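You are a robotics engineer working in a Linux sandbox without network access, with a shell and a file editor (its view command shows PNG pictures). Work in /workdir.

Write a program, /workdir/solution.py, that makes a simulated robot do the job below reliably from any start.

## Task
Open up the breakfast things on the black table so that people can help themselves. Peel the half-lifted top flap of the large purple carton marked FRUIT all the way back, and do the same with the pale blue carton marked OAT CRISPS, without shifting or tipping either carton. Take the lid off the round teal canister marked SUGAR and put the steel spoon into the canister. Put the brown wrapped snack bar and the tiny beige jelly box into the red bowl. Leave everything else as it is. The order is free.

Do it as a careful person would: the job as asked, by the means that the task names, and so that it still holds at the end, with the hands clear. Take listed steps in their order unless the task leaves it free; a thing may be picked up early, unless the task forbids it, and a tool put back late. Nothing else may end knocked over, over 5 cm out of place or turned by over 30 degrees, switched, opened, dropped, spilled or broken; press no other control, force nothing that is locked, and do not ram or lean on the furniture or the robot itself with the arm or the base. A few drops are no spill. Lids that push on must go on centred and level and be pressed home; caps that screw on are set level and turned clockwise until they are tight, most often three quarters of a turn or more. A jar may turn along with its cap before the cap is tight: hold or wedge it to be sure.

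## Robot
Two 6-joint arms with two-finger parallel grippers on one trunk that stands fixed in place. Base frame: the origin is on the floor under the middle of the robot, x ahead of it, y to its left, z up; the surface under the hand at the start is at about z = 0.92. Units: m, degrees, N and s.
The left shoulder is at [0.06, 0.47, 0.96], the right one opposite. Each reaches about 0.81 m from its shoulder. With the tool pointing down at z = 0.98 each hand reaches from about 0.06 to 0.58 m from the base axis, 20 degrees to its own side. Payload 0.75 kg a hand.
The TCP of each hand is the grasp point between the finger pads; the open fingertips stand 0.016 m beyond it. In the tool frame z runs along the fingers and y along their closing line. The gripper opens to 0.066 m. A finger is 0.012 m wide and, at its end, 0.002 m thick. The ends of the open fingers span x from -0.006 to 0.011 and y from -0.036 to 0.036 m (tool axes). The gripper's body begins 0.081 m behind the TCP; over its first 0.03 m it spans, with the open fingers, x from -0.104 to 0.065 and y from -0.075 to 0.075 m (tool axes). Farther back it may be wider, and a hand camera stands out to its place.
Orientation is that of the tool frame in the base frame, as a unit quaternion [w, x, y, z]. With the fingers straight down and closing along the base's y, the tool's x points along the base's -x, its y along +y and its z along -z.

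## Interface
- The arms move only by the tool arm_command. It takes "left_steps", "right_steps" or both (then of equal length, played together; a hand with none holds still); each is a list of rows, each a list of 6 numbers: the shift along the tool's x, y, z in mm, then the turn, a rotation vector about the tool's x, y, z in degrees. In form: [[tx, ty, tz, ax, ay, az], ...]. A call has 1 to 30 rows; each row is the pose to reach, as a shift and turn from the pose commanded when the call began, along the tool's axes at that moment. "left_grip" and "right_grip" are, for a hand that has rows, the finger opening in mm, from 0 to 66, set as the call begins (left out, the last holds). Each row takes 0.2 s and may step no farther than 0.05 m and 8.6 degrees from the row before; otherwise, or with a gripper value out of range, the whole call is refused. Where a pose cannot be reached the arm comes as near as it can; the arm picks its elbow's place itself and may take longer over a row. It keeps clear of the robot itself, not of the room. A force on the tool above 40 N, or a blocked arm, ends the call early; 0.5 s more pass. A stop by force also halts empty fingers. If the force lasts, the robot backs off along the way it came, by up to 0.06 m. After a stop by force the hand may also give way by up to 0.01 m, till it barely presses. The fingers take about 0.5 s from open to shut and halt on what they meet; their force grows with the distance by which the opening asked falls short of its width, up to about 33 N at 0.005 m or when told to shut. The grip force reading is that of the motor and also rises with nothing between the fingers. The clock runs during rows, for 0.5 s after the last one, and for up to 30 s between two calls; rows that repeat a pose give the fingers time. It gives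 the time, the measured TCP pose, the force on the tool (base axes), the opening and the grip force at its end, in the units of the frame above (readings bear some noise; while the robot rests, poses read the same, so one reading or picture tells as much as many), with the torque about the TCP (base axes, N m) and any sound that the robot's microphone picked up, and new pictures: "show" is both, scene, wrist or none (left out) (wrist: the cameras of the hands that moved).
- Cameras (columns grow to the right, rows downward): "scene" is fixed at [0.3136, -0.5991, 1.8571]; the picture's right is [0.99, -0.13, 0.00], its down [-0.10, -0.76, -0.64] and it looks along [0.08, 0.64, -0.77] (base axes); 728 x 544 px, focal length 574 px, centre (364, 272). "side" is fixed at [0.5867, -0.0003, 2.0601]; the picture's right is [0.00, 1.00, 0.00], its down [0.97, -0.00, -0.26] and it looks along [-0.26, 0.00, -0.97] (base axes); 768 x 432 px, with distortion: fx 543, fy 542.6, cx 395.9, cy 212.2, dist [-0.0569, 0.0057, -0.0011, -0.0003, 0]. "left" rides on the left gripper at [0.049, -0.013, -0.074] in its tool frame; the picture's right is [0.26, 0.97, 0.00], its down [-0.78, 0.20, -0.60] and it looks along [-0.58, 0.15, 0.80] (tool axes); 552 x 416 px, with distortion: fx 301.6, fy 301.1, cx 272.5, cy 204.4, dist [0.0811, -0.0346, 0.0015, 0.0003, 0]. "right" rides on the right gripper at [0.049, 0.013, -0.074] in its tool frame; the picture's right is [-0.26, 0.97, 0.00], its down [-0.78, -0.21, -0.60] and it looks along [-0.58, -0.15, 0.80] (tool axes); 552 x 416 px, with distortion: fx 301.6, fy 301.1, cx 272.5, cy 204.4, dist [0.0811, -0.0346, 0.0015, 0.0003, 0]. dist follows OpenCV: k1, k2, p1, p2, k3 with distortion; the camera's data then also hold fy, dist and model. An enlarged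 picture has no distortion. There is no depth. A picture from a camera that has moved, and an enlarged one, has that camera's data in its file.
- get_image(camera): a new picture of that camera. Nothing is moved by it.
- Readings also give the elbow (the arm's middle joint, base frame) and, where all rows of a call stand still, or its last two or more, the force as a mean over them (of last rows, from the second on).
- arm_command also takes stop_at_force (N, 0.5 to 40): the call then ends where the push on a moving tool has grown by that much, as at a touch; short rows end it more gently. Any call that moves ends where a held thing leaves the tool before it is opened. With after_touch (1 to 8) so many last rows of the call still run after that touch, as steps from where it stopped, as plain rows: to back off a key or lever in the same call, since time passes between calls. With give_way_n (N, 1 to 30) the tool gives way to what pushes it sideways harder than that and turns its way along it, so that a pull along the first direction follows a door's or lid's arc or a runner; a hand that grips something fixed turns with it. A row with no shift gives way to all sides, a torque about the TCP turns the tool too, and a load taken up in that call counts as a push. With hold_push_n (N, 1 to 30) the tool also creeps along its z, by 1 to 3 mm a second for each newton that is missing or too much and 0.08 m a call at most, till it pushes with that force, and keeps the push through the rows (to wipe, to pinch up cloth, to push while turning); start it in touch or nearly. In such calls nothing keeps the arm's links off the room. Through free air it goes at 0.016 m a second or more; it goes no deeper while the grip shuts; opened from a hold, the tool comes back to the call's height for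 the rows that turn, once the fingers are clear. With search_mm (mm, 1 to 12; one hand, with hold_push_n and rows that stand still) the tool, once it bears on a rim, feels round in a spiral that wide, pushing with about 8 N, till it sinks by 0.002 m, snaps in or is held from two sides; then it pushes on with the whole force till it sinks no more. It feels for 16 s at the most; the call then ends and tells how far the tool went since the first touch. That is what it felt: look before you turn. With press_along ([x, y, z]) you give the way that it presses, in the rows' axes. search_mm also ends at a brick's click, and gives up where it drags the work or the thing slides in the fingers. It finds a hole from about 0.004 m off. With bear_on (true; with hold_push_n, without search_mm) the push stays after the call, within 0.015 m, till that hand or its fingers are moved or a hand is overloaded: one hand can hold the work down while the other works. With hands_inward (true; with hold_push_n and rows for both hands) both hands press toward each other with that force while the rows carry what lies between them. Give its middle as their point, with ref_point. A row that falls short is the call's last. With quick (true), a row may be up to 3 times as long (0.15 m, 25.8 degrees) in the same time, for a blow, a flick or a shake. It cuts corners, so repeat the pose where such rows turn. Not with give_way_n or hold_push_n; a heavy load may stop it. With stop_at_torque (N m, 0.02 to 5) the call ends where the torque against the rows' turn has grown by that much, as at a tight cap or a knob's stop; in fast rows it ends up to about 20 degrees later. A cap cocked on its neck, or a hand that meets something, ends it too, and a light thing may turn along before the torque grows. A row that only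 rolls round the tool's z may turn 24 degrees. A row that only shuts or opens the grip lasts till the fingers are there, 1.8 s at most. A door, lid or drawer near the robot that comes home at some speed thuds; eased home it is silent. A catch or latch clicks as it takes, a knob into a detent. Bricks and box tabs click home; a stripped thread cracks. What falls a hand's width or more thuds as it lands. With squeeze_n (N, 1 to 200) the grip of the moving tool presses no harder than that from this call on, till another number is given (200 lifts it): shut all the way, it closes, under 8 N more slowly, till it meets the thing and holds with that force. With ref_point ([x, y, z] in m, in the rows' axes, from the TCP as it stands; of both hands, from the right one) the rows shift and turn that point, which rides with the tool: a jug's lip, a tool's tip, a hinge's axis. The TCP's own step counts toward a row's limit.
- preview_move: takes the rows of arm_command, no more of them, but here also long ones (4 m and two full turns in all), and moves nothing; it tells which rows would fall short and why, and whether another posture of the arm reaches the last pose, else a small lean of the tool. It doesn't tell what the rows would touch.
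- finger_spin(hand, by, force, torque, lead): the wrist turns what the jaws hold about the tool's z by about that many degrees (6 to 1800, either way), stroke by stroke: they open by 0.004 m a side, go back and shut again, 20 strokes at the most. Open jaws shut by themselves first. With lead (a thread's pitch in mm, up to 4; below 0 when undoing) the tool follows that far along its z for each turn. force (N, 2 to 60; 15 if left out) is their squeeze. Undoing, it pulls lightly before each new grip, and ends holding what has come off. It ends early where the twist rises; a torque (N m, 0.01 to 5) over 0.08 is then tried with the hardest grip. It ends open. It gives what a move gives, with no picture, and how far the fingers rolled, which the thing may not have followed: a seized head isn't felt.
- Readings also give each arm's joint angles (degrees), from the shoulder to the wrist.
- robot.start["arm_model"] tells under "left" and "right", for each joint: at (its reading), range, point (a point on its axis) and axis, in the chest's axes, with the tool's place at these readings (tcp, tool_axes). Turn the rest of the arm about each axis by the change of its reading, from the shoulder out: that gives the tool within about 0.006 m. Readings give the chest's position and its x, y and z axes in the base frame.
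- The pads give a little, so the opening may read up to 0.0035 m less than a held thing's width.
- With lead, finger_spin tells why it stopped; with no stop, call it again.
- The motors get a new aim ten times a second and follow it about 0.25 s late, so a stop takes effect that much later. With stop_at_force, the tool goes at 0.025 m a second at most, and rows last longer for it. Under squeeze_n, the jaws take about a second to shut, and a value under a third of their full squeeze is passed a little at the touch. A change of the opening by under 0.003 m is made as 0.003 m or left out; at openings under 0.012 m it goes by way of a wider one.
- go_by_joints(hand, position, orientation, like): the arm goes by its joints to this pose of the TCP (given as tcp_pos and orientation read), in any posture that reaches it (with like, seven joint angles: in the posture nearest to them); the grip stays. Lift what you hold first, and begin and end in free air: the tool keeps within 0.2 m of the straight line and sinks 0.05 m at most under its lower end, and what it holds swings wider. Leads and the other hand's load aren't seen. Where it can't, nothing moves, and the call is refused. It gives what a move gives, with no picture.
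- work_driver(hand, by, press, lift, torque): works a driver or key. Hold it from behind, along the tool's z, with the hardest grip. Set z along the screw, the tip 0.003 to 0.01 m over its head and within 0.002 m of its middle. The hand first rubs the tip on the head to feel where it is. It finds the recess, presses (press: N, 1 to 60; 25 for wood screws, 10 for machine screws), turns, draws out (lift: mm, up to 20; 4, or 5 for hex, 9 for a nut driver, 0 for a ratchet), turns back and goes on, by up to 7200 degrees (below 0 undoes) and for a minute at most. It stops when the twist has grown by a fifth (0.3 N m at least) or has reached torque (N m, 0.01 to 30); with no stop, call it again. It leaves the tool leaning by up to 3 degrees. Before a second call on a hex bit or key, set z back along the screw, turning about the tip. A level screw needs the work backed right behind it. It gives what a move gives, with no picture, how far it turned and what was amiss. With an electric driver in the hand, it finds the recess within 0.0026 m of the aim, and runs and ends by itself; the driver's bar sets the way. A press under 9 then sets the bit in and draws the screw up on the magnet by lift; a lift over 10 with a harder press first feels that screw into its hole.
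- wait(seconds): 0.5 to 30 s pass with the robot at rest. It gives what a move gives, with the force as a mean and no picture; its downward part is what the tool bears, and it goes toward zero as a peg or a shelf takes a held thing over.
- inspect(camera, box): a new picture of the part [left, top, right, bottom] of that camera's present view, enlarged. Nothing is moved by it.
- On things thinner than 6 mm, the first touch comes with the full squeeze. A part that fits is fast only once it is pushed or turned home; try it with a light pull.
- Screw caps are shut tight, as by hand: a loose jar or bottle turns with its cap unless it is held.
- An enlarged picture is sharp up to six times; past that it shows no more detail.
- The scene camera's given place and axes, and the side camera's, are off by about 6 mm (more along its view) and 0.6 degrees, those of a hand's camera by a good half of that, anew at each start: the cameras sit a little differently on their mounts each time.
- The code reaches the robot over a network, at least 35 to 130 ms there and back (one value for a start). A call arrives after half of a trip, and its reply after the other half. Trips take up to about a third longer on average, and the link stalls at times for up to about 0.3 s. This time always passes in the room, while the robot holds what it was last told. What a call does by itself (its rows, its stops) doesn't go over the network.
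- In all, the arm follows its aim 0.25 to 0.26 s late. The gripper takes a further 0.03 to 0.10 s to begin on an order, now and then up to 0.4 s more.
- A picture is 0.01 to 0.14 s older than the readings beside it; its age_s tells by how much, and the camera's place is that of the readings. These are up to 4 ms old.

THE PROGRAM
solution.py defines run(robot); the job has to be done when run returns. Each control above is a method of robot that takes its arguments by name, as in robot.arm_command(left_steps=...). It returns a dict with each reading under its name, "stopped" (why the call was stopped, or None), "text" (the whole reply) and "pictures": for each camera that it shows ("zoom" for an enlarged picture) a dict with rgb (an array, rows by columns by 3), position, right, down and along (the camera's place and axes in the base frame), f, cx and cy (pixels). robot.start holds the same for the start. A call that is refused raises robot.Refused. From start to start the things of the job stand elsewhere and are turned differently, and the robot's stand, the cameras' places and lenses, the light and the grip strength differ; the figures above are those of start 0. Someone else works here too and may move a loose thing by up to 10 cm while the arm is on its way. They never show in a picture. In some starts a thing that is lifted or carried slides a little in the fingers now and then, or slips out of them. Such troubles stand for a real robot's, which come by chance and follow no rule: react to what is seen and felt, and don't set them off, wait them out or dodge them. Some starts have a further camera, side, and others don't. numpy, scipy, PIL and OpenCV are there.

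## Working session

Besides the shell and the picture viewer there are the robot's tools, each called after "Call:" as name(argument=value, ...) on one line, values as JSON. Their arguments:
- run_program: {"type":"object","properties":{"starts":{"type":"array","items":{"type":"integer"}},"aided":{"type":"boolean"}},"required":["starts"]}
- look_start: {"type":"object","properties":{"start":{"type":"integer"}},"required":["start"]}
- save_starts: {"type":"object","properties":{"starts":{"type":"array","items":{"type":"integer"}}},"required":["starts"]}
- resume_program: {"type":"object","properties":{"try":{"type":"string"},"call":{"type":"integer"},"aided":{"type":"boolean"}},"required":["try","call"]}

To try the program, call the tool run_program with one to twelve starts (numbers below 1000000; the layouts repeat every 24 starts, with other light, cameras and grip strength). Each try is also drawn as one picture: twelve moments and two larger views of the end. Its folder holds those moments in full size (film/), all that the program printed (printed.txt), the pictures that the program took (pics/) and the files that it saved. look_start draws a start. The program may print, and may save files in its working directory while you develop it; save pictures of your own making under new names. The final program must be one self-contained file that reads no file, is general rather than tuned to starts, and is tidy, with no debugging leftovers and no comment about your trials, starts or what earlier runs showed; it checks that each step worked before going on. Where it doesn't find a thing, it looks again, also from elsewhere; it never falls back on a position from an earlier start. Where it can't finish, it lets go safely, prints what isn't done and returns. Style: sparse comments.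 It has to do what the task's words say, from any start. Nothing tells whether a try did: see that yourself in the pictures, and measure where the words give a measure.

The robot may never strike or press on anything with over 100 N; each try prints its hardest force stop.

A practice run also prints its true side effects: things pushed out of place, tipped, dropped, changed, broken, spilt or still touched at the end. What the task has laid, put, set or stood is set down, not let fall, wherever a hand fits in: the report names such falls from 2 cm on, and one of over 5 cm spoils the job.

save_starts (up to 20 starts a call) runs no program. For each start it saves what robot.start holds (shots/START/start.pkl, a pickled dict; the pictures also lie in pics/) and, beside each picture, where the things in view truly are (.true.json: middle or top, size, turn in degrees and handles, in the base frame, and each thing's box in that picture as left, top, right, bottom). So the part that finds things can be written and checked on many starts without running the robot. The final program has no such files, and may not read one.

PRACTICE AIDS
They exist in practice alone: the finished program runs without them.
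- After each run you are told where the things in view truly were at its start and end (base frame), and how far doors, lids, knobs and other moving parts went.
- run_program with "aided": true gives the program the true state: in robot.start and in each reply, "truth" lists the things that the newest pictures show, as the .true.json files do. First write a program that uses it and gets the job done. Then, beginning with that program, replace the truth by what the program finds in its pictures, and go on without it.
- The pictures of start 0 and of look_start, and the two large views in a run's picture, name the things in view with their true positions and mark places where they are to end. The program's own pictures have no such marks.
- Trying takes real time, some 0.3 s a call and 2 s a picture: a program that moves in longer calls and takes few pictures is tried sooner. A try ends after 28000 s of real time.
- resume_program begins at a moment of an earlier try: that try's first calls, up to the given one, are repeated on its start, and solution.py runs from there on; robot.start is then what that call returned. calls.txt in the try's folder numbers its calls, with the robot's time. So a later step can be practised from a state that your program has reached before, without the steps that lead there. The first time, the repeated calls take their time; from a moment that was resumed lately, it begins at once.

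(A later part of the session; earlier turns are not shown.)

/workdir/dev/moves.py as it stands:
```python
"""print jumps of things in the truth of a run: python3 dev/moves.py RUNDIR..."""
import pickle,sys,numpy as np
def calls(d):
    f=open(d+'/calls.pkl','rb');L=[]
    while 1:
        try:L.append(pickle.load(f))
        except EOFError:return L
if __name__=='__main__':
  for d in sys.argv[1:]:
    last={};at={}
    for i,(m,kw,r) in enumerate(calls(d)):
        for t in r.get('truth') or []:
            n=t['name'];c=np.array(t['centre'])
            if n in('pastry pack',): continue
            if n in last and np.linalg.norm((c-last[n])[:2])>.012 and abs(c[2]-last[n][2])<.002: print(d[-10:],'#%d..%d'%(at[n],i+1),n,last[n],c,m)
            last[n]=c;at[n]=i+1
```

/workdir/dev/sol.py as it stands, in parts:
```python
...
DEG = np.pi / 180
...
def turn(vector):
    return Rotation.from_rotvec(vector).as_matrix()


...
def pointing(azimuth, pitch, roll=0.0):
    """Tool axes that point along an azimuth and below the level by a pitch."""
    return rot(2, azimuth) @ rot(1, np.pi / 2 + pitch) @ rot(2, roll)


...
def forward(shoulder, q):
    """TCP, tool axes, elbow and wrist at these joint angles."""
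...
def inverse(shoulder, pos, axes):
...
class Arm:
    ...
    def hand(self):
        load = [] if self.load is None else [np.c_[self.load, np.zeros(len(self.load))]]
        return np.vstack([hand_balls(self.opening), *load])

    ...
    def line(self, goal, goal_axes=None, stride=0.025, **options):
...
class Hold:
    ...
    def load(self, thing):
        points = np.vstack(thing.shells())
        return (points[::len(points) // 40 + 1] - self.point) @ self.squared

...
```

```bash
cd /workdir
cat > dev/tr.py <<'E'
"""python3 dev/tr.py 016_start0 'jelly' A B : calls A..B with the truth of one thing"""
import sys;sys.path.insert(0,'/workdir/dev')
from moves import *
d='/workdir/runs/'+sys.argv[1];L=calls(d);nm=sys.argv[2];a,b=int(sys.argv[3]),int(sys.argv[4])
f=lambda v,k=1000:','.join('%d'%round(x*k) for x in v)
for i in range(a-1,min(b,len(L))):
    m,kw,r=L[i]
    if m!='arm_command': print(i+1,'pic',kw['camera'][:2]) if kw['camera'] in('left','right') else 0;continue
    h='left' if 'left_steps' in kw else 'right'
    T=[t for t in r.get('truth') or [] if t['name'].startswith(nm) and (nm.endswith('flap') or 'flap' not in t['name'])]
    t=T[0] if T else None
    tt='' if not t else ('piv %s a%.0f'%(f(t['pivot']),t['now']) if 'pivot' in t else '%s y%d t%d'%(f(t['centre']),t['yaw'],t.get('tilt',0)))
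    print(i+1,'n%d'%len(kw[h+'_steps']),f(r[h+'_tcp_pos']),'F'+f(r[h+'_force'],1),('g%.1f/%s>'%(kw[h+'_grip'],kw.get('squeeze_n','')) if h+'_grip' in kw else '')+'o%.1f f%.1f'%(r[h+'_opening']*1000,r[h+'_grasp_force']),'|',tt,'STOP' if r['stopped'] else '')
E
grep -n "study" runs/016_start0/dev.txt | cut -c1-90 | sed -n 2,24p; python3 dev/tr.py 016_start0 jelly 66 125
```

```text
21:  study19 ['bar'] found ['bar'] :: bar 3,-1/0 cpu0.2
29:  study26 ['bar'] found ['bar'] :: bar 3,-1/0 cpu0.2
44:  study40 ['bowl'] found ['bowl'] :: bowl 5,-3/0 cpu0.2
51:  study46 ['bowl'] found ['bowl'] :: bowl 5,-3/0 cpu0.2
62:  study56 ['bowl', 'bar'] found ['bowl', 'bar'] :: bowl 5,-3/0 | bar 2,-2/-1 cpu0.4
67:  study60 ['jelly'] found ['jelly'] :: jelly 3,-2/0 cpu0.2
74:  study66 ['jelly'] found ['jelly'] :: jelly 3,-2/0 cpu0.2
89:  study80 ['jelly'] found ['jelly'] :: jelly 8,-1/0 cpu0.2
97:  study87 ['jelly'] found ['jelly'] :: jelly 5,-2/-0 cpu0.2
114:  study103 ['jelly'] found ['jelly'] :: jelly 5,0/-1 cpu0.2
122:  study110 ['jelly'] found ['jelly'] :: jelly 5,0/-1 cpu0.2
140:  study127 ['jelly'] found ['jelly'] :: jelly 4,-1/-1 cpu0.2
148:  study134 ['jelly'] found ['jelly'] :: jelly 4,1/-1 cpu0.2
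166:  study151 ['jelly'] found ['jelly'] :: jelly 4,2/-1 cpu0.2
174:  study158 ['jelly'] found ['jelly'] :: jelly 4,2/-1 cpu0.2
192:  study175 ['jelly'] found ['jelly'] :: jelly 5,1/-1 cpu0.2
200:  study182 ['jelly'] found ['jelly'] :: jelly 5,1/-1 cpu0.2
222:  study203 ['bowl'] found ['bowl'] :: bowl 5,-3/0 cpu0.2
229:  study209 ['bowl'] found ['bowl'] :: bowl 6,-2/0 cpu0.2
242:  study221 ['bowl', 'jelly'] found ['bowl', 'jelly'] :: bowl 6,-1/0 | jelly 0,0/-1 cpu
246:  study224 ['oat'] found ['oat'] :: oat 4,-1/-0 fl40(40) piv[0.574, -0.042, 1.118] cpu
255:  study232 ['oat'] found ['oat'] :: oat 4,-1/-0 fl39(40) piv[0.574, -0.042, 1.118] cpu
292:  study268 ['oat'] found ['oat'] :: oat 3,-1/-0 fl170(165) piv[0.575, -0.042, 1.118] c
67 n2 560,-296,999 F-8,-2,-2 g57.0/>o56.9 f0.0 | 565,-300,945 y-176 t0 
68 n3 562,-297,998 F6,4,6 o56.9 f0.0 | 565,-300,945 y-176 t0 
69 n4 563,-297,989 F-5,-3,2 o56.9 f0.2 | 565,-300,945 y-176 t0 
70 n3 563,-298,982 F5,2,6 o56.9 f0.1 | 565,-300,945 y-176 t0 
71 n3 564,-297,979 F4,1,7 o56.9 f0.1 | 565,-300,945 y-176 t0 
72 n4 563,-295,970 F1,2,6 o56.9 f0.0 | 565,-300,945 y-176 t0 
73 n3 564,-295,965 F4,2,6 o56.9 f0.1 | 565,-300,945 y-176 t0 
74 n5 564,-295,960 F7,3,5 g33.0/5.25>o33.8 f0.1 | 565,-300,945 y-176 t0 
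75 n5 564,-295,959 F-4,-1,1 g29.9/5.25>o29.8 f0.0 | 565,-300,945 y-176 t0 
76 n5 563,-296,960 F-13,-6,-4 g26.8/5.25>o26.4 f1.7 | 564,-300,946 y-175 t0 STOP
77 n7 557,-297,1013 F0,0,-9 o26.4 f2.2 | 558,-300,998 y-175 t2 
78 n3 562,-297,1058 F-26,-10,-12 g66.0/>o66.0 f0.0 | 558,-300,945 y-176 t0 
79 pic ri
81 n2 562,-297,1037 F6,3,8 o66.0 f0.0 | 558,-300,945 y-176 t0 
82 n3 563,-296,1014 F21,7,8 o66.0 f0.0 | 558,-300,945 y-176 t0 
83 n2 563,-297,1007 F29,11,6 o66.0 f0.0 | 558,-300,945 y-176 t0 
84 n2 562,-297,1007 F31,12,8 o66.0 f0.1 | 558,-300,945 y-176 t0 
85 n3 562,-297,999 F29,11,8 o66.0 f0.1 | 558,-300,945 y-176 t0 
86 pic ri
88 n2 559,-298,998 F27,9,6 g57.0/>o57.1 f0.0 | 558,-300,945 y-176 t0 
89 n3 558,-298,992 F28,10,6 o57.1 f0.0 | 558,-300,945 y-176 t0 
90 n3 558,-297,989 F27,10,6 o57.1 f0.0 | 558,-300,945 y-176 t0 
91 n3 559,-297,982 F27,10,5 o57.1 f0.1 | 558,-300,945 y-176 t0 
92 n3 558,-298,977 F27,10,5 o57.1 f0.0 | 558,-300,945 y-176 t0 
93 n3 559,-297,976 F23,8,5 o57.1 f0.1 | 558,-300,945 y-176 t0 
94 n4 559,-297,967 F14,5,0 o57.1 f0.1 | 558,-300,945 y-176 t0 
95 n3 559,-297,965 F20,7,5 o57.1 f0.1 | 558,-300,945 y-176 t0 
96 n5 558,-297,964 F14,5,1 g33.0/5.25>o32.2 f0.1 | 558,-300,945 y-176 t0 
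97 n5 558,-298,965 F13,5,3 g29.9/5.25>o28.3 f0.2 | 558,-300,945 y-176 t0 
98 n5 558,-298,965 F14,6,2 g26.8/5.25>o26.6 f0.6 | 558,-300,945 y-175 t0 
99 n5 558,-298,965 F0,0,-2 g23.7/5.25>o23.5 f0.1 | 558,-300,945 y-175 t0 STOP
100 n7 556,-298,1040 F-26,-10,-14 o24.0 f0.8 | 556,-301,1021 y-175 t0 
101 n2 557,-297,1037 F-6,-2,2 g66.0/>o66.0 f0.0 | 556,-301,945 y-175 t0 
102 pic ri
104 n2 558,-296,1032 F-24,-9,-9 o66.0 f0.1 | 556,-301,945 y-175 t0 
105 n3 558,-296,1007 F30,10,7 o66.0 f0.1 | 556,-301,945 y-175 t0 
106 n3 556,-296,1015 F31,12,10 o66.0 f0.0 | 556,-301,945 y-175 t0 
107 n3 557,-294,1007 F29,12,8 o66.0 f0.0 | 556,-301,945 y-175 t0 
108 n3 556,-296,998 F28,10,7 o66.0 f0.1 | 556,-301,945 y-175 t0 
109 pic ri
111 n2 556,-297,998 F-6,-2,-8 g57.0/>o58.8 f0.1 | 556,-301,945 y-175 t0 
112 n3 558,-296,997 F19,7,6 o55.9 f0.0 | 556,-301,945 y-175 t0 
113 n4 556,-297,990 F10,4,2 o55.9 f0.0 | 556,-301,945 y-175 t0 
114 n4 557,-297,985 F16,6,6 o55.9 f0.0 | 556,-301,945 y-175 t0 
115 n4 557,-296,977 F16,6,5 o55.9 f0.0 | 556,-301,945 y-175 t0 
116 n3 556,-296,975 F12,4,6 o55.9 f0.1 | 556,-301,945 y-175 t0 
117 n4 556,-297,967 F6,2,3 o55.9 f0.0 | 556,-301,945 y-175 t0 
118 n3 556,-296,965 F7,2,4 o55.9 f0.2 | 556,-301,945 y-175 t0 
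119 n5 556,-296,964 F2,0,3 g33.0/5.25>o34.1 f0.1 | 556,-301,945 y-175 t0 
120 n5 556,-296,964 F1,1,3 g29.9/5.25>o30.0 f0.0 | 556,-301,945 y-175 t0 
121 n5 556,-296,964 F-5,-2,0 g26.8/5.25>o25.9 f0.1 | 556,-299,945 y-175 t0 
122 n5 556,-296,963 F14,6,7 g23.7/5.25>o22.6 f1.6 | 556,-299,945 y-175 t0 
123 n5 557,-296,962 F-1,0,0 g20.6/5.25>o19.0 f2.9 | 556,-299,945 y-175 t0 STOP
124 n7 554,-296,1038 F-27,-10,-12 o19.4 f4.1 | 555,-299,1021 y-175 t0 
125 n2 556,-296,1035 F-26,-10,-11 g66.0/>o65.8 f0.2 | 555,-299,945 y-175 t0 
```

```bash
cd /workdir; cat dev/cmds.py; cat > dev/jt.py <<'E'
"""joint-space trace: commanded step, measured step, cmd-meas"""
import sys;sys.path.insert(0,'/workdir/dev')
from moves import *
from sol import *
def trace(d):
    st=pickle.load(open(d+'/start.pkl','rb'));out=[]
    def pose(r,h):
        w,*v=r[h+'_orientation'];return np.array(r[h+'_tcp_pos']),Rotation.from_quat([*v,w]).as_matrix()
    sh={h:np.add(st['chest position'],st['arm_model'][h]['point'][1]) for h in('left','right')}
    cmd={h:(np.array([.3,.47*np.sign(sh[h][1]),1.16]),pointing(0,np.pi/2)) for h in sh};me={h:inverse(sh[h],*pose(st,h)) for h in sh}
    for i,(m,kw,r) in enumerate(calls(d)):
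        if m!='arm_command': continue
        h='left' if 'left_steps' in kw else 'right';row=np.array(kw[h+'_steps'][-1]);p,A=cmd[h];c0=inverse(sh[h],p,A)
        cmd[h]=(p+A@row[:3]/1000,A@turn(row[3:]*DEG))
        if r['stopped']: cmd[h]=pose(r,h)
        c1=inverse(sh[h],*cmd[h]);q=inverse(sh[h],*pose(r,h));out.append(dict(n=i+1,h=h,c0=c0,c1=c1,q0=me[h],q1=q,r=r,kw=kw,sh=sh[h]));me[h]=q
    return out
if __name__=='__main__':
    f=lambda v:' '.join('%5.2f'%x for x in v[[0,1,2,4]]/DEG)
    for t in trace('/workdir/runs/'+sys.argv[1]):
        if int(sys.argv[2])<=t['n']<=int(sys.argv[3]): print(t['n'],'dc',f(t['c1']-t['c0']),' dq',f(t['q1']-t['q0']),' c-q',f(t['c1']-t['q1']),'S' if t['r']['stopped'] else '')
E
python3 dev/jt.py 016_start0 58 118
```

```text
from wv import *
def calls(d):
    f=open(d+'/calls.pkl','rb');L=[]
    while True:
        try: L.append(pickle.load(f))
        except EOFError: return L
def track(d,h):
    st=pickle.load(open(d+'/start.pkl','rb'));S_=np.array([.06,.47 if h=='left' else -.47,.96])
    p,R=np.array([.3,S_[1],1.16]),pointing(0,np.pi/2);out=[]
    for n,(m,kw,r) in enumerate(calls(d)):
        if m=='arm_command' and h+'_steps' in kw:
            row=np.array(kw[h+'_steps'][-1]);p,R=p+R@row[:3]/1000,R@turn(row[3:]*DEG)
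            pm,Rm=rpose(r,h);out.append((n+1,p,pm,inverse(S_,p,R),inverse(S_,pm,Rm),r,kw))
    return out
if __name__=='__main__':
    T=track(sys.argv[1],sys.argv[2])
    from PIL import Image,ImageDraw
    im=Image.new('RGB',(1700,1000),'white');D=ImageDraw.Draw(im);N=len(T);a,b=int(sys.argv[3]),int(sys.argv[4]);T=T[a:b]
    for j,k in enumerate((0,1,2,4)):
        c=np.array([t[3][k] for t in T])/DEG;m=np.array([t[4][k] for t in T])/DEG;mid=np.median(m);sc=min(60,115/max(abs(c-mid).max(),abs(m-mid).max()))
        for v,col in((c,'red'),(m,'blue')):
            pts=[(20+i*1660/len(T),125+250*j-(x-mid)*sc) for i,x in enumerate(v)];D.line(pts,fill=col)
            for x,y in pts: D.ellipse([x-2,y-2,x+2,y+2],fill=col)
        D.text((5,250*j+5),f'joint {k}; bar=1deg',fill='black');D.line([(8,250*j+30),(8,250*j+30+sc)],fill='black',width=3)
    im.save('view/m.png')
58 dc -36.60 16.96  8.53 -26.67  dq -36.67 15.24  8.77 -26.66  c-q -0.09 -0.05 -0.21 -0.10 
61 dc  0.31  1.16 -0.30  0.01  dq -0.01  1.43 -0.20  0.07  c-q  0.23 -0.32 -0.32 -0.16 
62 dc  0.29 -0.18  2.04 -2.29  dq  0.20  0.09  1.35 -2.09  c-q  0.31 -0.59  0.37 -0.36 
63 dc  0.04 -0.06  2.62 -2.34  dq  0.15  0.12  2.36 -2.24  c-q  0.21 -0.76  0.63 -0.46 
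64 dc -0.14  0.12  2.05 -2.19  dq  0.03  0.09  2.40 -2.33  c-q  0.04 -0.73  0.28 -0.31 
67 dc -0.25  0.11 -0.36  0.11  dq -0.09  0.02  0.05 -0.14  c-q -0.11 -0.64 -0.13 -0.06 
68 dc -0.17  0.27  0.42 -0.77  dq -0.25 -0.08  0.26 -0.72  c-q -0.03 -0.30  0.04 -0.11 
69 dc  0.07  0.56  0.97 -1.06  dq -0.08  0.72  0.58 -0.75  c-q  0.12 -0.46  0.43 -0.42 
70 dc  0.12  0.07  1.15 -1.30  dq  0.03  0.06  1.33 -1.53  c-q  0.21 -0.44  0.26 -0.19 
71 dc  0.07  0.25  0.58 -0.76  dq  0.02  0.12  0.32 -0.58  c-q  0.26 -0.31  0.52 -0.38 
72 dc  0.03  0.41  0.96 -1.16  dq  0.12  0.41  1.09 -1.28  c-q  0.17 -0.31  0.38 -0.25 
73 dc -0.11  0.28  0.55 -0.84  dq  0.03  0.20  0.46 -0.66  c-q  0.03 -0.23  0.46 -0.43 
74 dc  0.00  0.00  0.00  0.00  dq -0.04  0.39  0.44 -0.46  c-q  0.07 -0.63  0.03  0.03 
75 dc  0.00  0.00  0.00  0.00  dq -0.01 -0.02  0.08 -0.05  c-q  0.07 -0.60 -0.05  0.08 
76 dc -0.14  0.67 -0.30  0.55  dq -0.07  0.06 -0.35  0.63  c-q  0.00  0.00  0.00  0.00 S
77 dc  0.22 -2.02 -10.38 12.39  dq  0.33 -0.75 -8.96 11.30  c-q -0.11 -1.27 -1.41  1.09 
78 dc -1.52 13.50 -28.52 23.29  dq -1.41 10.74 -27.93 22.90  c-q -0.22  1.49 -2.00  1.48 
81 dc  0.05  0.97  2.82 -1.18  dq -0.09  1.30  1.56 -0.52  c-q -0.09  1.15 -0.75  0.82 
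82 dc  0.12 -1.11  4.41 -3.04  dq  0.08  0.29  4.14 -2.87  c-q -0.04 -0.24 -0.48  0.66 
83 dc  0.05 -1.99  3.07 -2.37  dq  0.01 -0.96  3.12 -2.37  c-q -0.01 -1.27 -0.54  0.66 
84 dc  0.03 -1.54  2.58 -2.13  dq  0.05 -1.55  2.66 -2.20  c-q -0.02 -1.26 -0.61  0.74 
85 dc -0.01 -0.38  2.35 -1.96  dq -0.00 -0.37  2.19 -1.83  c-q -0.03 -1.27 -0.45  0.60 
88 dc  0.04 -1.39  2.69 -1.34  dq  0.00 -1.23  2.30 -1.07  c-q  0.01 -1.43 -0.06  0.33 
89 dc  0.04 -0.26  1.56 -1.34  dq -0.01 -0.21  1.59 -1.27  c-q  0.05 -1.48 -0.08  0.25 
90 dc  0.04 -0.14  1.11 -1.12  dq  0.10 -0.03  0.73 -0.80  c-q -0.01 -1.59  0.29 -0.07 
91 dc -0.06 -0.16  1.45 -1.34  dq -0.03  0.02  1.13 -1.31  c-q -0.03 -1.77  0.61 -0.11 
92 dc -0.03 -0.21  1.35 -1.04  dq  0.02 -0.43  1.87 -1.30  c-q -0.08 -1.55  0.09  0.15 
93 dc -0.05  0.20  0.50 -0.74  dq -0.03 -0.10  0.34 -0.62  c-q -0.09 -1.24  0.26  0.02 
94 dc -0.01  0.32  1.12 -1.09  dq -0.00  0.02  1.62 -1.64  c-q -0.10 -0.95 -0.25  0.58 
95 dc -0.01  0.32  0.43 -0.41  dq -0.00 -0.08  0.60 -0.64  c-q -0.11 -0.54 -0.42  0.81 
96 dc  0.00  0.00  0.00  0.00  dq -0.01 -0.04  0.11  0.02  c-q -0.11 -0.51 -0.54  0.78 
97 dc  0.00  0.00  0.00  0.00  dq -0.02 -0.05  0.02  0.02  c-q -0.09 -0.46 -0.56  0.76 
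98 dc  0.00  0.00  0.00  0.00  dq -0.01  0.02 -0.03  0.01  c-q -0.08 -0.48 -0.53  0.75 
99 dc  0.09  0.46  0.52 -0.58  dq  0.02 -0.02 -0.01  0.17  c-q  0.00  0.00  0.00  0.00 S
100 dc -0.00  2.24 -17.79 15.54  dq  0.05  1.67 -17.50 15.47  c-q -0.05  0.57 -0.29  0.08 
101 dc -0.04  1.05 -0.56  0.08  dq  0.02  0.48 -0.20 -0.18  c-q -0.11  1.14 -0.65  0.33 
104 dc  0.13 -0.00  0.68 -0.24  dq -0.07  0.78 -0.33  0.28  c-q  0.09  0.35  0.36 -0.18 
105 dc  0.20 -1.43  3.91 -2.77  dq  0.10  0.20  4.37 -3.03  c-q  0.19 -1.27 -0.09  0.09 
106 dc  0.10 -2.16  2.23 -1.88  dq  0.23 -1.94  2.00 -1.61  c-q  0.07 -1.49  0.13 -0.19 
107 dc -0.12 -0.58  2.60 -2.28  dq  0.01 -0.25  1.89 -1.91  c-q -0.06 -1.82  0.83 -0.55 
108 dc -0.13 -0.57  2.84 -2.26  dq -0.14 -0.85  3.31 -2.45  c-q -0.06 -1.54  0.37 -0.37 
111 dc  0.02  0.14 -0.20  0.04  dq  0.02 -0.27  0.50 -0.37  c-q -0.06 -1.13 -0.33  0.05 
112 dc -0.00  0.31  0.46 -0.65  dq  0.01 -0.03  0.18 -0.77  c-q -0.07 -0.79 -0.05  0.16 
113 dc -0.01  0.26  1.41 -0.93  dq -0.02 -0.07  1.49 -0.95  c-q -0.06 -0.46 -0.13  0.19 
114 dc  0.01  0.28  0.98 -0.99  dq -0.05  0.19  0.52 -0.61  c-q  0.00 -0.37  0.33 -0.20 
115 dc  0.06  0.08  1.46 -1.38  dq  0.05 -0.02  1.70 -1.67  c-q  0.01 -0.27  0.09  0.10 
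116 dc  0.01  0.09  0.76 -0.69  dq -0.05 -0.06  0.36 -0.32  c-q  0.07 -0.12  0.50 -0.27 
117 dc  0.06  0.19  1.32 -1.32  dq  0.04  0.06  1.57 -1.45  c-q  0.09  0.01  0.25 -0.14 
118 dc  0.02  0.17  0.67 -0.82  dq  0.06  0.04  0.30 -0.34  c-q  0.04  0.14  0.62 -0.62 
```

```bash
cd /workdir; cat > dev/play.py <<'E'
from jt import *
import glob
from PIL import Image,ImageDraw
im=Image.new('RGB',(1600,900),'white');D=ImageDraw.Draw(im)
cols=['red','blue','green','orange','purple','black','cyan','magenta']
for k,d in enumerate(sorted(glob.glob('/workdir/runs/01[46]_*'))):
    dead=set()
    for t in trace(d):
        if t['r']['stopped']: dead.add(t['h'])
        if t['h'] in dead: continue
        q=t['q1'];p,A,el,wr=forward(0,q);u=np.array([np.cos(q[0]),np.sin(q[0]),0]);hand=(wr+p)/2
        arm={0:(hand@u),1:(.5*el+.3*wr+.6*hand)@u/1.4,2:((.3*wr+.6*hand)@u/.9-el@u),3:0*1.+abs(A[2,2])*.5,4:(p-wr)@u*2+.1,5:.3*np.random.rand()}
        for j in range(6):
            dq=(t['q1']-t['q0'])[j]/DEG
            if abs(dq)>.6:
                x=20+(j%3)*530+arm[j]*850;y=225+(j//3)*450-(t['c1']-t['q1'])[j]/DEG*60
                D.ellipse([x-2,y-2,x+2,y+2],fill=cols[k]) if dq>0 else D.rectangle([x-2,y-2,x+2,y+2],outline=cols[k])
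for j in range(6):
    for v in range(-3,4): y=225+(j//3)*450-v*60;D.line([(20+(j%3)*530,y),(530+(j%3)*530,y)],fill='gray' if v else 'black')
    for a in range(7): x=20+(j%3)*530+a*85;D.line([(x,45+(j//3)*450),(x,405+(j//3)*450)],fill='lightgray')
    D.text((25+(j%3)*530,25+(j//3)*450),'joint %d'%j,fill='black')
im.save('/workdir/view/m.png')
E
cd dev; python3 play.py
```

```text
(no output)
```

View /workdir/view/m.png

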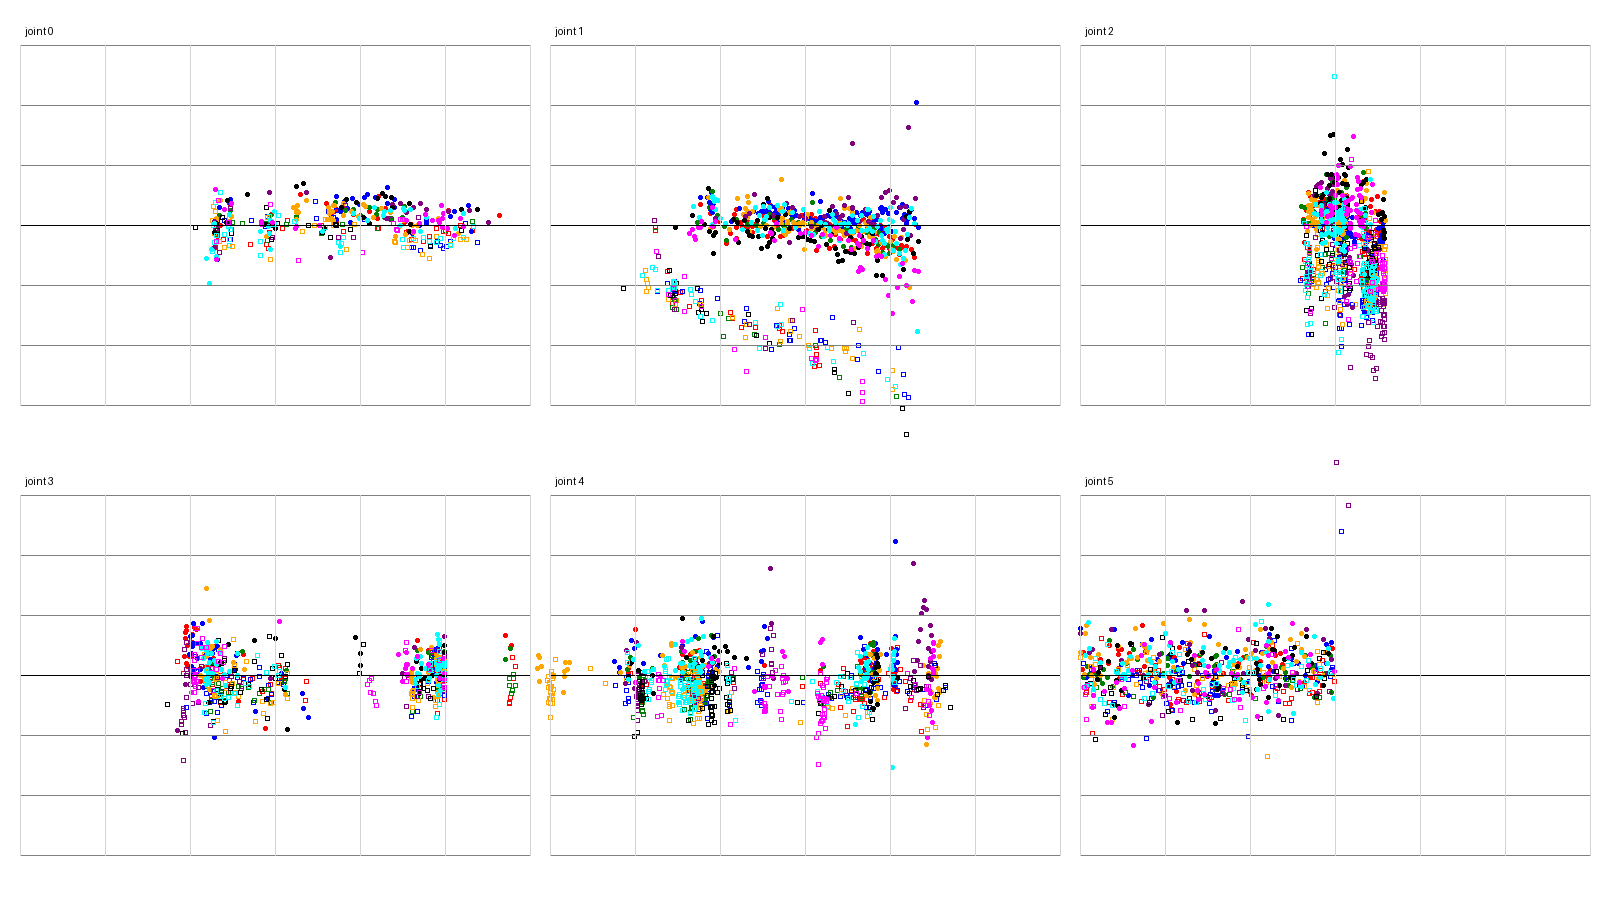

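```bash
cd /workdir; for s in 5 10; do grep "study" runs/016_start$s/dev.txt | grep -E "fruit|canister|lid" | cut -c1-110 | sed -n 2,12p; done
```

```text
  study205 ['fruit'] found ['fruit'] :: fruit -2,0/-0 fl38(40) piv[0.577, 0.049, 1.111] cpu0.1
  study213 ['fruit'] found ['fruit'] :: fruit -2,0/-0 fl38(40) piv[0.577, 0.049, 1.111] cpu0.2
  study252 ['fruit'] found ['fruit'] :: fruit -19,4/-0 fl170(130) piv[0.597, 0.046, 1.111] cpu0.1
  study255 ['canister'] found [] :: canister -1,0/0 cpu0.1
  study259 ['canister'] found ['canister'] :: canister -1,0/0 cpu0.2
  study263 ['canister'] found ['canister'] :: canister -1,1/0 cpu0.2
  study269 ['canister'] found ['canister'] :: canister -2,1/0 cpu0.2
  study277 ['canister'] found [] :: canister -2,1/0 cpu0.1
  study281 ['canister'] found ['canister'] :: canister 0,0/0 cpu0.2
  study285 ['canister'] found ['canister'] :: canister -1,0/0 cpu0.2
  study291 ['canister'] found ['canister'] :: canister -1,0/0 cpu0.2
  study211 ['fruit'] found ['fruit'] :: fruit 3,1/-0 fl39(40) piv[0.577, 0.099, 1.111] cpu0.2
  study219 ['fruit'] found ['fruit'] :: fruit 2,1/-0 fl39(40) piv[0.577, 0.099, 1.111] cpu0.1
  study258 ['fruit'] found ['fruit'] :: fruit 11,-143/1 fl171(170) piv[0.577, 0.099, 1.111] cpu0.2
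  study261 ['canister'] found ['canister'] :: canister 3,2/0 cpu0.2
  study267 ['canister'] found ['canister'] :: canister 2,2/0 cpu0.2
  study284 ['lid'] found [] :: lid 184,-6/0 cpu0.3
  study301 ['lid'] found ['lid'] :: lid 187,-18/0 cpu0.6
  study367 ['canister'] found ['canister'] :: canister 3,3/0 cpu0.1
  study380 ['canister'] found ['canister'] :: canister 3,4/0 cpu0.1
  study392 ['canister'] found ['canister'] :: canister 4,3/0 cpu0.2
```

```bash
cd /workdir; python3 dev/tr.py 016_start5 'pastry box flap' 213 252 | sed 's/o6[56].[0-9] f0.[0-9] //'; python3 dev/tr.py 016_start10 'pastry box flap' 236 262| sed 's/o6[56].[0-9] f0.[0-9] //'; python3 dev/tr.py 016_start10 lid 267 283
```

```text
214 n3 501,83,1168 F-14,13,-8 | piv 577,49,1111 a40 
215 n3 503,81,1170 F-13,14,-9 | piv 577,49,1111 a40 
216 n3 509,84,1170 F-14,13,-9 | piv 577,49,1111 a40 
217 n3 514,82,1170 F-13,15,-8 | piv 577,49,1111 a40 
218 n3 520,84,1168 F-14,14,-9 | piv 577,49,1111 a40 
219 n3 522,82,1169 F-14,13,-7 | piv 577,49,1111 a40 
220 n3 529,83,1169 F-15,14,-7 | piv 577,49,1111 a40 
221 n3 534,84,1170 F-15,13,-10 | piv 577,49,1111 a43 
222 n3 538,82,1169 F-15,14,-10 | piv 577,49,1111 a44 
223 n3 540,83,1174 F-16,15,-11 | piv 577,49,1111 a48 
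224 n3 541,83,1177 F-16,14,-11 | piv 577,49,1111 a53 
225 n3 544,83,1183 F-16,15,-12 | piv 576,49,1111 a61 
226 n3 547,84,1184 F-16,15,-11 | piv 577,49,1111 a64 
227 n3 552,82,1188 F-17,15,-12 | piv 577,49,1111 a70 
228 n3 556,83,1191 F-18,16,-13 | piv 577,49,1111 a77 
229 n3 559,84,1194 F-19,16,-13 | piv 576,49,1111 a84 
230 n3 563,84,1196 F-19,17,-15 | piv 574,49,1112 a92 
231 n3 566,83,1200 F-21,17,-18 | piv 565,48,1114 a107 
232 n3 570,82,1201 F-21,17,-16 | piv 567,47,1115 a108 
233 n3 575,82,1201 F-19,15,-16 | piv 568,47,1115 a112 
234 n2 577,83,1202 F-22,18,-19 | piv 569,48,1116 a112 
235 n3 582,84,1202 F-24,20,-21 | piv 571,50,1116 a113 
236 n3 586,84,1201 F-23,19,-18 | piv 575,49,1116 a112 
237 n3 588,84,1200 F-24,20,-19 | piv 580,49,1115 a107 
238 n3 592,83,1199 F-25,20,-19 | piv 586,48,1114 a103 
239 n3 594,83,1196 F-16,12,-9 | piv 594,47,1112 a94 
240 n3 598,84,1193 F-22,17,-14 | piv 597,46,1111 a91 
241 n3 602,83,1194 F-23,21,-17 | piv 597,46,1111 a96 
242 n3 603,82,1192 F-10,8,-5 | piv 597,46,1111 a96 
243 n3 606,82,1183 F-25,19,-16 | piv 597,46,1111 a102 
244 n2 607,83,1184 F-17,12,-8 | piv 597,46,1111 a104 
245 n3 610,82,1183 F7,-8,11 | piv 597,46,1111 a109 
246 n3 612,83,1175 F-2,2,1 | piv 597,46,1111 a119 
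247 n2 612,83,1174 F-3,1,-1 | piv 597,46,1111 a119 
248 n3 613,81,1169 F11,-10,10 | piv 597,46,1111 a129 
249 n4 598,95,1221 F-22,18,-19 | piv 597,46,1111 a130 
250 n7 428,79,1165 F10,-15,7 | piv 597,46,1111 a130 
251 pic le
236 n3 558,98,1196 F-18,16,-12 | piv 577,99,1111 a81 
237 n3 562,99,1198 F-18,16,-13 | piv 577,99,1111 a88 
238 n3 568,100,1199 F-18,16,-13 | piv 577,99,1111 a93 
239 n3 570,99,1199 F-19,17,-14 | piv 577,99,1111 a96 
240 n3 575,99,1199 F-18,15,-13 | piv 577,99,1111 a102 
241 n3 580,100,1198 F-20,17,-15 | piv 577,99,1111 a106 
242 n3 584,99,1196 F-21,18,-15 | piv 577,99,1111 a112 
243 n2 586,100,1195 F-17,14,-12 | piv 577,99,1111 a114 
244 n3 591,99,1193 F-22,19,-16 | piv 577,99,1111 a120 
245 n3 595,100,1190 F-23,18,-16 | piv 577,99,1111 a126 
246 n2 597,100,1190 F-24,19,-16 | piv 577,99,1111 a129 
247 n3 600,99,1188 F-19,15,-12 | piv 577,99,1111 a134 
248 n3 603,100,1183 F-20,16,-13 | piv 577,99,1111 a140 
249 n2 604,100,1180 F-22,16,-13 | piv 577,99,1111 a144 
250 n3 607,99,1179 F-24,18,-16 | piv 577,99,1111 a148 
251 n3 609,100,1177 F-15,12,-8 | piv 577,99,1111 a151 
252 n3 611,99,1174 F7,-7,10 | piv 577,99,1111 a157 
253 n3 612,98,1164 F12,-10,12 | piv 577,99,1111 a170 
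254 n2 613,98,1162 F11,-11,9 | piv 579,99,1111 a170 
255 n4 598,113,1217 F-23,18,-17 | piv 577,99,1111 a170 
256 n7 426,94,1171 F10,-16,6 | piv 577,99,1111 a170 
257 pic le
259 n15 354,54,1169 F-14,21,-18 g66.0/>| piv 577,99,1111 a170 
260 pic le
262 n2 356,48,1160 F-10,16,-12 | piv 577,99,1111 a170 
268 n2 360,41,1124 F14,-23,14 g49.0/>o49.0 f0.1 | 362,41,1063 y130 t0 
269 n3 361,40,1122 F13,-18,12 o49.0 f0.0 | 362,41,1063 y130 t0 
270 n4 361,40,1117 F9,-16,11 o49.0 f0.1 | 362,41,1063 y130 t0 
271 n5 360,38,1108 F9,-10,9 o49.0 f0.0 | 362,41,1063 y130 t0 
272 n4 361,36,1098 F7,-14,10 o49.0 f0.1 | 362,41,1063 y130 t0 
273 n3 361,36,1098 F7,-12,9 o49.0 f0.1 | 362,41,1063 y130 t0 
274 n4 362,36,1094 F5,-8,9 o49.0 f0.2 | 362,41,1063 y130 t0 
275 n5 363,36,1093 F1,-2,2 g0.0/200>o20.1 f22.8 | 363,41,1063 y130 t0 
276 n4 362,39,1115 F-13,19,-15 o20.1 f23.1 | 361,44,1085 y130 t0 
277 n3 357,48,1157 F-13,20,-19 o7.1 f0.0 | 358,49,1102 y126 t21 
278 n14 361,50,1158 F0,2,-1 o0.0 f18.6 | 177,66,854 y34 t135 STOP
279 n5 361,50,1157 F6,-12,11 g49.0/200>o48.7 f0.0 |  
280 n18 339,83,1139 F12,-18,10 g66.0/>o65.7 f0.0 |  
281 n7 326,103,1136 F5,-11,4 g66.0/>o65.7 f0.1 |  
282 pic le
```

```bash
cd /workdir; grep -n "stopped" runs/016_start0/dev.txt | tail -1 | cut -c1-30;grep -n "stopped" runs/016_start4/dev.txt | cut -c1-30; python3 - <<'E'
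import sys;sys.path.insert(0,'/workdir/dev')
from moves import *
import glob
for d in sorted(glob.glob('/workdir/runs/01[46]_*')):
    o=d[-11:]
    for nm in('oat cereal box flap','pastry box flap'):
        P=np.array([[*t['pivot'],t['now']] for m,kw,r in calls(d) for t in r.get('truth') or [] if t['name']==nm]);dx=(P[:,0]-P[0,0])*1000;k=abs(dx).argmax()
        o+=' | %s max dx %.0f at %.0f end %.0f a%.0f'%(nm[:3],dx[k],P[k,3],dx[-1],P[-1,3])
    print(o)
E
```

```text
414:#381 t455 l rows4 end[-7.8
277:#254 t313 l rows5 end[0.0,
/014_start0 | oat max dx 1 at 44 end 1 a170 | pas max dx 2 at 170 end 0 a170
/014_start2 | oat max dx 1 at 41 end -1 a170 | pas max dx 2 at 170 end 0 a170
/016_start0 | oat max dx 20 at 170 end 1 a165 | pas max dx 2 at 170 end 0 a170
/016_start1 | oat max dx -9 at 106 end 6 a158 | pas max dx -1 at 41 end 0 a170
016_start10 | oat max dx 1 at 41 end 1 a170 | pas max dx 33 at 169 end 12 a170
/016_start3 | oat max dx 7 at 170 end 0 a170 | pas max dx -9 at 97 end -1 a163
/016_start4 | oat max dx -4 at 93 end 0 a160 | pas max dx -1 at 54 end 0 a170
/016_start5 | oat max dx -10 at 98 end 1 a167 | pas max dx 20 at 91 end 20 a130
```

```bash
cd /workdir; python3 dev/tr.py 016_start0 spoon 374 383; echo; python3 dev/tr.py 016_start4 spoon 246 258;  grep "study" runs/016_start4/dev.txt | sed -n '/spoon/,$p' | tail -n +18 | cut -c1-100; echo; python3 dev/tr.py 016_start0 'oat cereal box flap' 258 266| sed 's/o6[56].[0-9] f0.[0-9] //'
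```

```text
374 n2 401,311,959 F16,-6,2 o37.7 f0.0 | 343,324,929 y164 t0 
375 n3 400,311,952 F17,-5,2 o37.7 f0.1 | 343,324,929 y164 t0 
376 n3 399,311,948 F16,-6,2 o37.7 f0.0 | 343,324,929 y164 t0 
377 n3 398,311,946 F9,-3,1 o37.7 f0.0 | 343,324,929 y164 t0 
378 n4 397,310,941 F7,-2,4 o37.7 f0.0 | 343,324,929 y164 t0 
379 n5 397,310,941 F9,-3,7 g0.0/200>o10.3 f33.0 | 340,313,929 y176 t3 
380 n4 394,311,951 F-2,2,-9 o10.3 f33.2 | 337,315,940 y176 t3 
381 n4 411,309,1012 F3,-1,2 o0.0 f25.6 | 372,312,929 y176 t4 STOP
382 n5 410,309,1012 F1,-1,1 g38.0/200>o37.9 f0.0 | 372,312,929 y176 t4 
383 n7 410,309,1070 F-13,5,-9 o37.9 f0.0 | 372,312,929 y176 t4 

246 n2 296,251,970 F-2,3,2 g38.0/>o38.1 f0.1 | 351,260,929 y11 t0 
247 n3 297,250,967 F2,-2,8 o38.1 f0.0 | 351,260,929 y11 t0 
248 n3 296,251,961 F2,-2,7 o38.1 f0.1 | 351,260,929 y11 t0 
249 n3 298,250,956 F0,-2,8 o38.1 f0.1 | 351,260,929 y11 t0 
250 n3 300,251,950 F-1,-3,7 o38.1 f0.0 | 351,260,929 y11 t0 
251 n3 299,251,944 F1,-2,8 o38.1 f0.0 | 351,260,929 y11 t0 
252 n3 301,252,941 F0,-2,7 o38.1 f0.1 | 351,260,929 y11 t0 
253 n3 301,253,936 F-5,3,10 o38.1 f0.0 | 351,260,929 y11 t0 
254 n5 302,255,936 F-2,4,-4 g0.0/200>o10.0 f22.0 | 351,263,929 y10 t2 STOP
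255 n7 290,254,995 F1,0,-12 o10.0 f22.1 | 339,263,975 y12 t15 
256 n5 345,282,1140 F-8,6,-11 g66.0/>o65.9 f0.0 | 328,259,928 y9 t17 
257 pic le
  study198 ['canister'] found ['canister'] :: canister 3,-2/0 cpu0.2
  study204 ['canister'] found ['canister'] :: canister 3,-2/0 cpu0.2
  study231 ['table', 'lid'] found ['lid'] :: lid 2,-1/0 cpu0.2
  study235 ['spoon'] found ['spoon'] :: spoon 3,-1/-0 cpu0.2
  study239 ['spoon'] found ['spoon'] :: spoon 2,-1/-0 cpu0.2
  study245 ['spoon'] found ['spoon'] :: spoon 2,-1/-0 cpu0.2
  study258 ['spoon'] found ['spoon'] :: spoon 2,0/-1 cpu0.2
  study261 ['spoon'] found ['spoon'] :: spoon 2,0/-1 cpu0.2
  study264 ['spoon'] found ['spoon'] :: spoon 2,-2/-2 cpu0.2
  study270 ['spoon'] found ['spoon'] :: spoon 2,-2/-2 cpu0.2
  study286 ['canister'] found ['canister'] :: canister 3,-2/0 cpu0.1
  study299 ['canister'] found ['canister'] :: canister 3,-2/0 cpu0.1
  study312 ['spoon'] found [] :: spoon -2,-34/-110 cpu1.9
  study329 ['spoon'] found [] :: spoon -2,-34/-110 cpu2.5
  study333 ['spoon'] found [] :: spoon -2,-34/-110 cpu1.9
  study350 ['spoon'] found [] :: spoon -2,-34/-110 cpu2.3
  study354 ['spoon'] found [] :: spoon -2,-34/-110 cpu1.8
  study371 ['spoon'] found [] :: spoon -2,-34/-110 cpu2.5

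258 n3 594,-84,1189 F-22,-19,-16 | piv 575,-42,1118 a132 
259 n2 596,-84,1187 F-16,-12,-10 | piv 575,-42,1118 a136 
260 n3 597,-84,1185 F-18,-13,-11 | piv 575,-42,1118 a140 
261 n3 600,-84,1181 F-14,-11,-8 | piv 575,-42,1118 a147 
262 n2 601,-83,1179 F-24,-18,-16 | piv 575,-42,1118 a150 
263 n3 603,-84,1176 F-5,-4,0 | piv 575,-42,1118 a155 
264 n3 609,-83,1161 F21,17,16 | piv 594,-42,1117 a170 
265 n4 592,-97,1215 F-5,-4,-3 | piv 580,-42,1118 a165 
266 n7 428,-79,1174 F11,15,6 | piv 575,-42,1118 a165 
```

```bash
cd /workdir; python3 dev/jt.py 016_start0 250 265; echo; python3 dev/jt.py 016_start10 246 254; python3 dev/tr.py 016_start4 spoon 278 306 | grep -v pic | sed -n '1,6p;14,40p'
```

```text
250 dc -0.47  0.85 -1.48  0.78  dq -0.49  0.73 -1.26  0.42  c-q -0.36  1.08 -1.07  0.42 
251 dc -0.26  1.27 -2.27  1.68  dq -0.41  1.07 -1.89  1.27  c-q -0.22  1.28 -1.45  0.83 
252 dc -0.14  1.41 -2.57  1.80  dq -0.00  1.50 -2.64  1.90  c-q -0.35  1.18 -1.39  0.73 
253 dc -0.38  1.03 -1.85  1.11  dq -0.32  1.53 -3.14  2.28  c-q -0.41  0.68 -0.10 -0.44 
254 dc -0.31  0.67 -0.73  0.09  dq -0.38  0.32  0.09 -0.35  c-q -0.35  1.03 -0.93  0.01 
255 dc -0.17  1.47 -2.68  1.56  dq -0.12  1.07 -1.84  0.55  c-q -0.39  1.43 -1.77  1.02 
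256 dc -0.27  1.58 -2.82  2.19  dq -0.35  1.71 -3.01  2.31  c-q -0.31  1.30 -1.58  0.90 
257 dc -0.12  0.79 -1.20  0.69  dq -0.03  0.98 -1.63  1.17  c-q -0.39  1.12 -1.15  0.42 
258 dc -0.27  0.83 -1.16  0.45  dq -0.25  1.00 -1.47  0.69  c-q -0.41  0.95 -0.84  0.17 
259 dc -0.18  0.58 -0.73  0.32  dq -0.26  0.69 -1.03  0.41  c-q -0.33  0.84 -0.53  0.08 
260 dc -0.08  0.69 -0.80  0.51  dq -0.10  0.38 -0.33  0.19  c-q -0.31  1.14 -1.00  0.40 
261 dc -0.10  0.79 -0.94  0.53  dq -0.07  0.66 -0.58  0.37  c-q -0.34  1.26 -1.36  0.56 
262 dc -0.14  0.62 -0.85  0.37  dq -0.11  0.59 -0.79  0.21  c-q -0.38  1.30 -1.42  0.71 
263 dc -0.17 -0.23  1.47 -1.12  dq -0.18  0.32 -0.09  0.05  c-q -0.37  0.75  0.14 -0.45 
264 dc -0.06 -0.80  2.82 -2.17  dq -0.34  0.19  2.59 -2.64  c-q -0.08 -0.23  0.37  0.02 
265 dc  0.23  5.20 -20.49 15.21  dq  0.13  4.51 -20.04 15.44  c-q  0.01  0.45 -0.07 -0.22 

246 dc  0.12  0.82 -1.24  0.57  dq  0.14  0.61 -0.83  0.03  c-q  0.08  0.31 -2.03  0.78 
247 dc  0.20  1.33 -2.15  1.53  dq  0.02  1.81 -3.22  2.25  c-q  0.25 -0.17 -0.96  0.05 
248 dc  0.35  0.28  0.09 -0.19  dq  0.45  0.26  0.20 -0.09  c-q  0.15 -0.14 -1.07 -0.05 
249 dc  0.07  0.91 -1.35  0.56  dq  0.02  0.36 -0.25  0.01  c-q  0.20  0.40 -2.18  0.50 
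250 dc  0.17  0.70 -0.77  0.06  dq  0.20  0.66 -0.78 -0.10  c-q  0.18  0.44 -2.17  0.66 
251 dc  0.09  0.14  0.44 -0.38  dq  0.03  0.46 -0.52  0.29  c-q  0.24  0.13 -1.20 -0.01 
252 dc  0.14 -0.36  1.61 -1.28  dq  0.11 -0.02  0.84 -1.12  c-q  0.26 -0.21 -0.43 -0.17 
253 dc  0.10 -0.34  1.34 -0.73  dq  0.07 -0.16  1.98 -1.15  c-q  0.29 -0.40 -1.06  0.25 
254 dc  0.10 -0.42  0.68 -0.66  dq  0.16  0.20 -0.08 -0.24  c-q  0.23 -1.02 -0.31 -0.18 
278 n3 278,253,936 F-4,-3,18 o38.6 f1.7 | 328,259,928 y9 t17 
279 n5 279,254,936 F-3,7,9 g0.0/200>o9.7 f21.6 | 329,259,928 y9 t18 
280 n4 276,257,943 F0,1,-11 o1.9 f22.0 | 325,266,937 y17 t93 
281 n4 266,251,1005 F0,1,-12 o1.6 f22.2 | 315,260,995 y17 t92 
282 n18 331,169,1208 F0,-1,-9 o1.9 f21.8 | 346,180,1157 y64 t76 
283 n6 341,171,1290 F0,-2,-8 o1.9 f22.5 | 348,160,1239 y-101 t100 
293 n3 386,120,1150 F0,-2,7 o1.6 f22.3 | 386,113,1097 y-145 t100 
294 n3 387,120,1135 F2,0,8 o1.6 f21.6 | 387,115,1082 y-150 t100 
295 n3 387,116,1122 F1,-2,8 o1.6 f21.8 | 387,111,1069 y-152 t100 
296 n3 389,117,1109 F-1,-2,5 o1.6 f22.2 | 388,112,1056 y-154 t100 
297 n3 389,118,1093 F2,-1,7 o1.6 f21.9 | 387,113,1040 y-158 t100 
300 n3 390,118,1090 F0,3,2 o1.6 f21.5 | 388,113,1036 y-156 t100 
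301 n3 389,116,1087 F0,-2,8 o1.6 f22.3 | 388,111,1033 y-156 t100 
302 n3 389,116,1082 F-1,-2,7 o1.6 f22.3 | 388,111,1028 y-156 t100 
303 n3 389,116,1076 F1,-2,8 o1.6 f22.4 | 388,111,1023 y-157 t100 
304 n3 391,116,1072 F1,0,6 o1.6 f22.2 | 389,111,1018 y-159 t99 
305 n3 391,116,1072 F0,-1,8 o1.6 f21.7 | 390,111,1018 y-160 t100 
306 n5 391,116,1072 F4,-2,3 g38.0/200>o37.8 f0.1 | 402,115,1016 y-160 t106 
```

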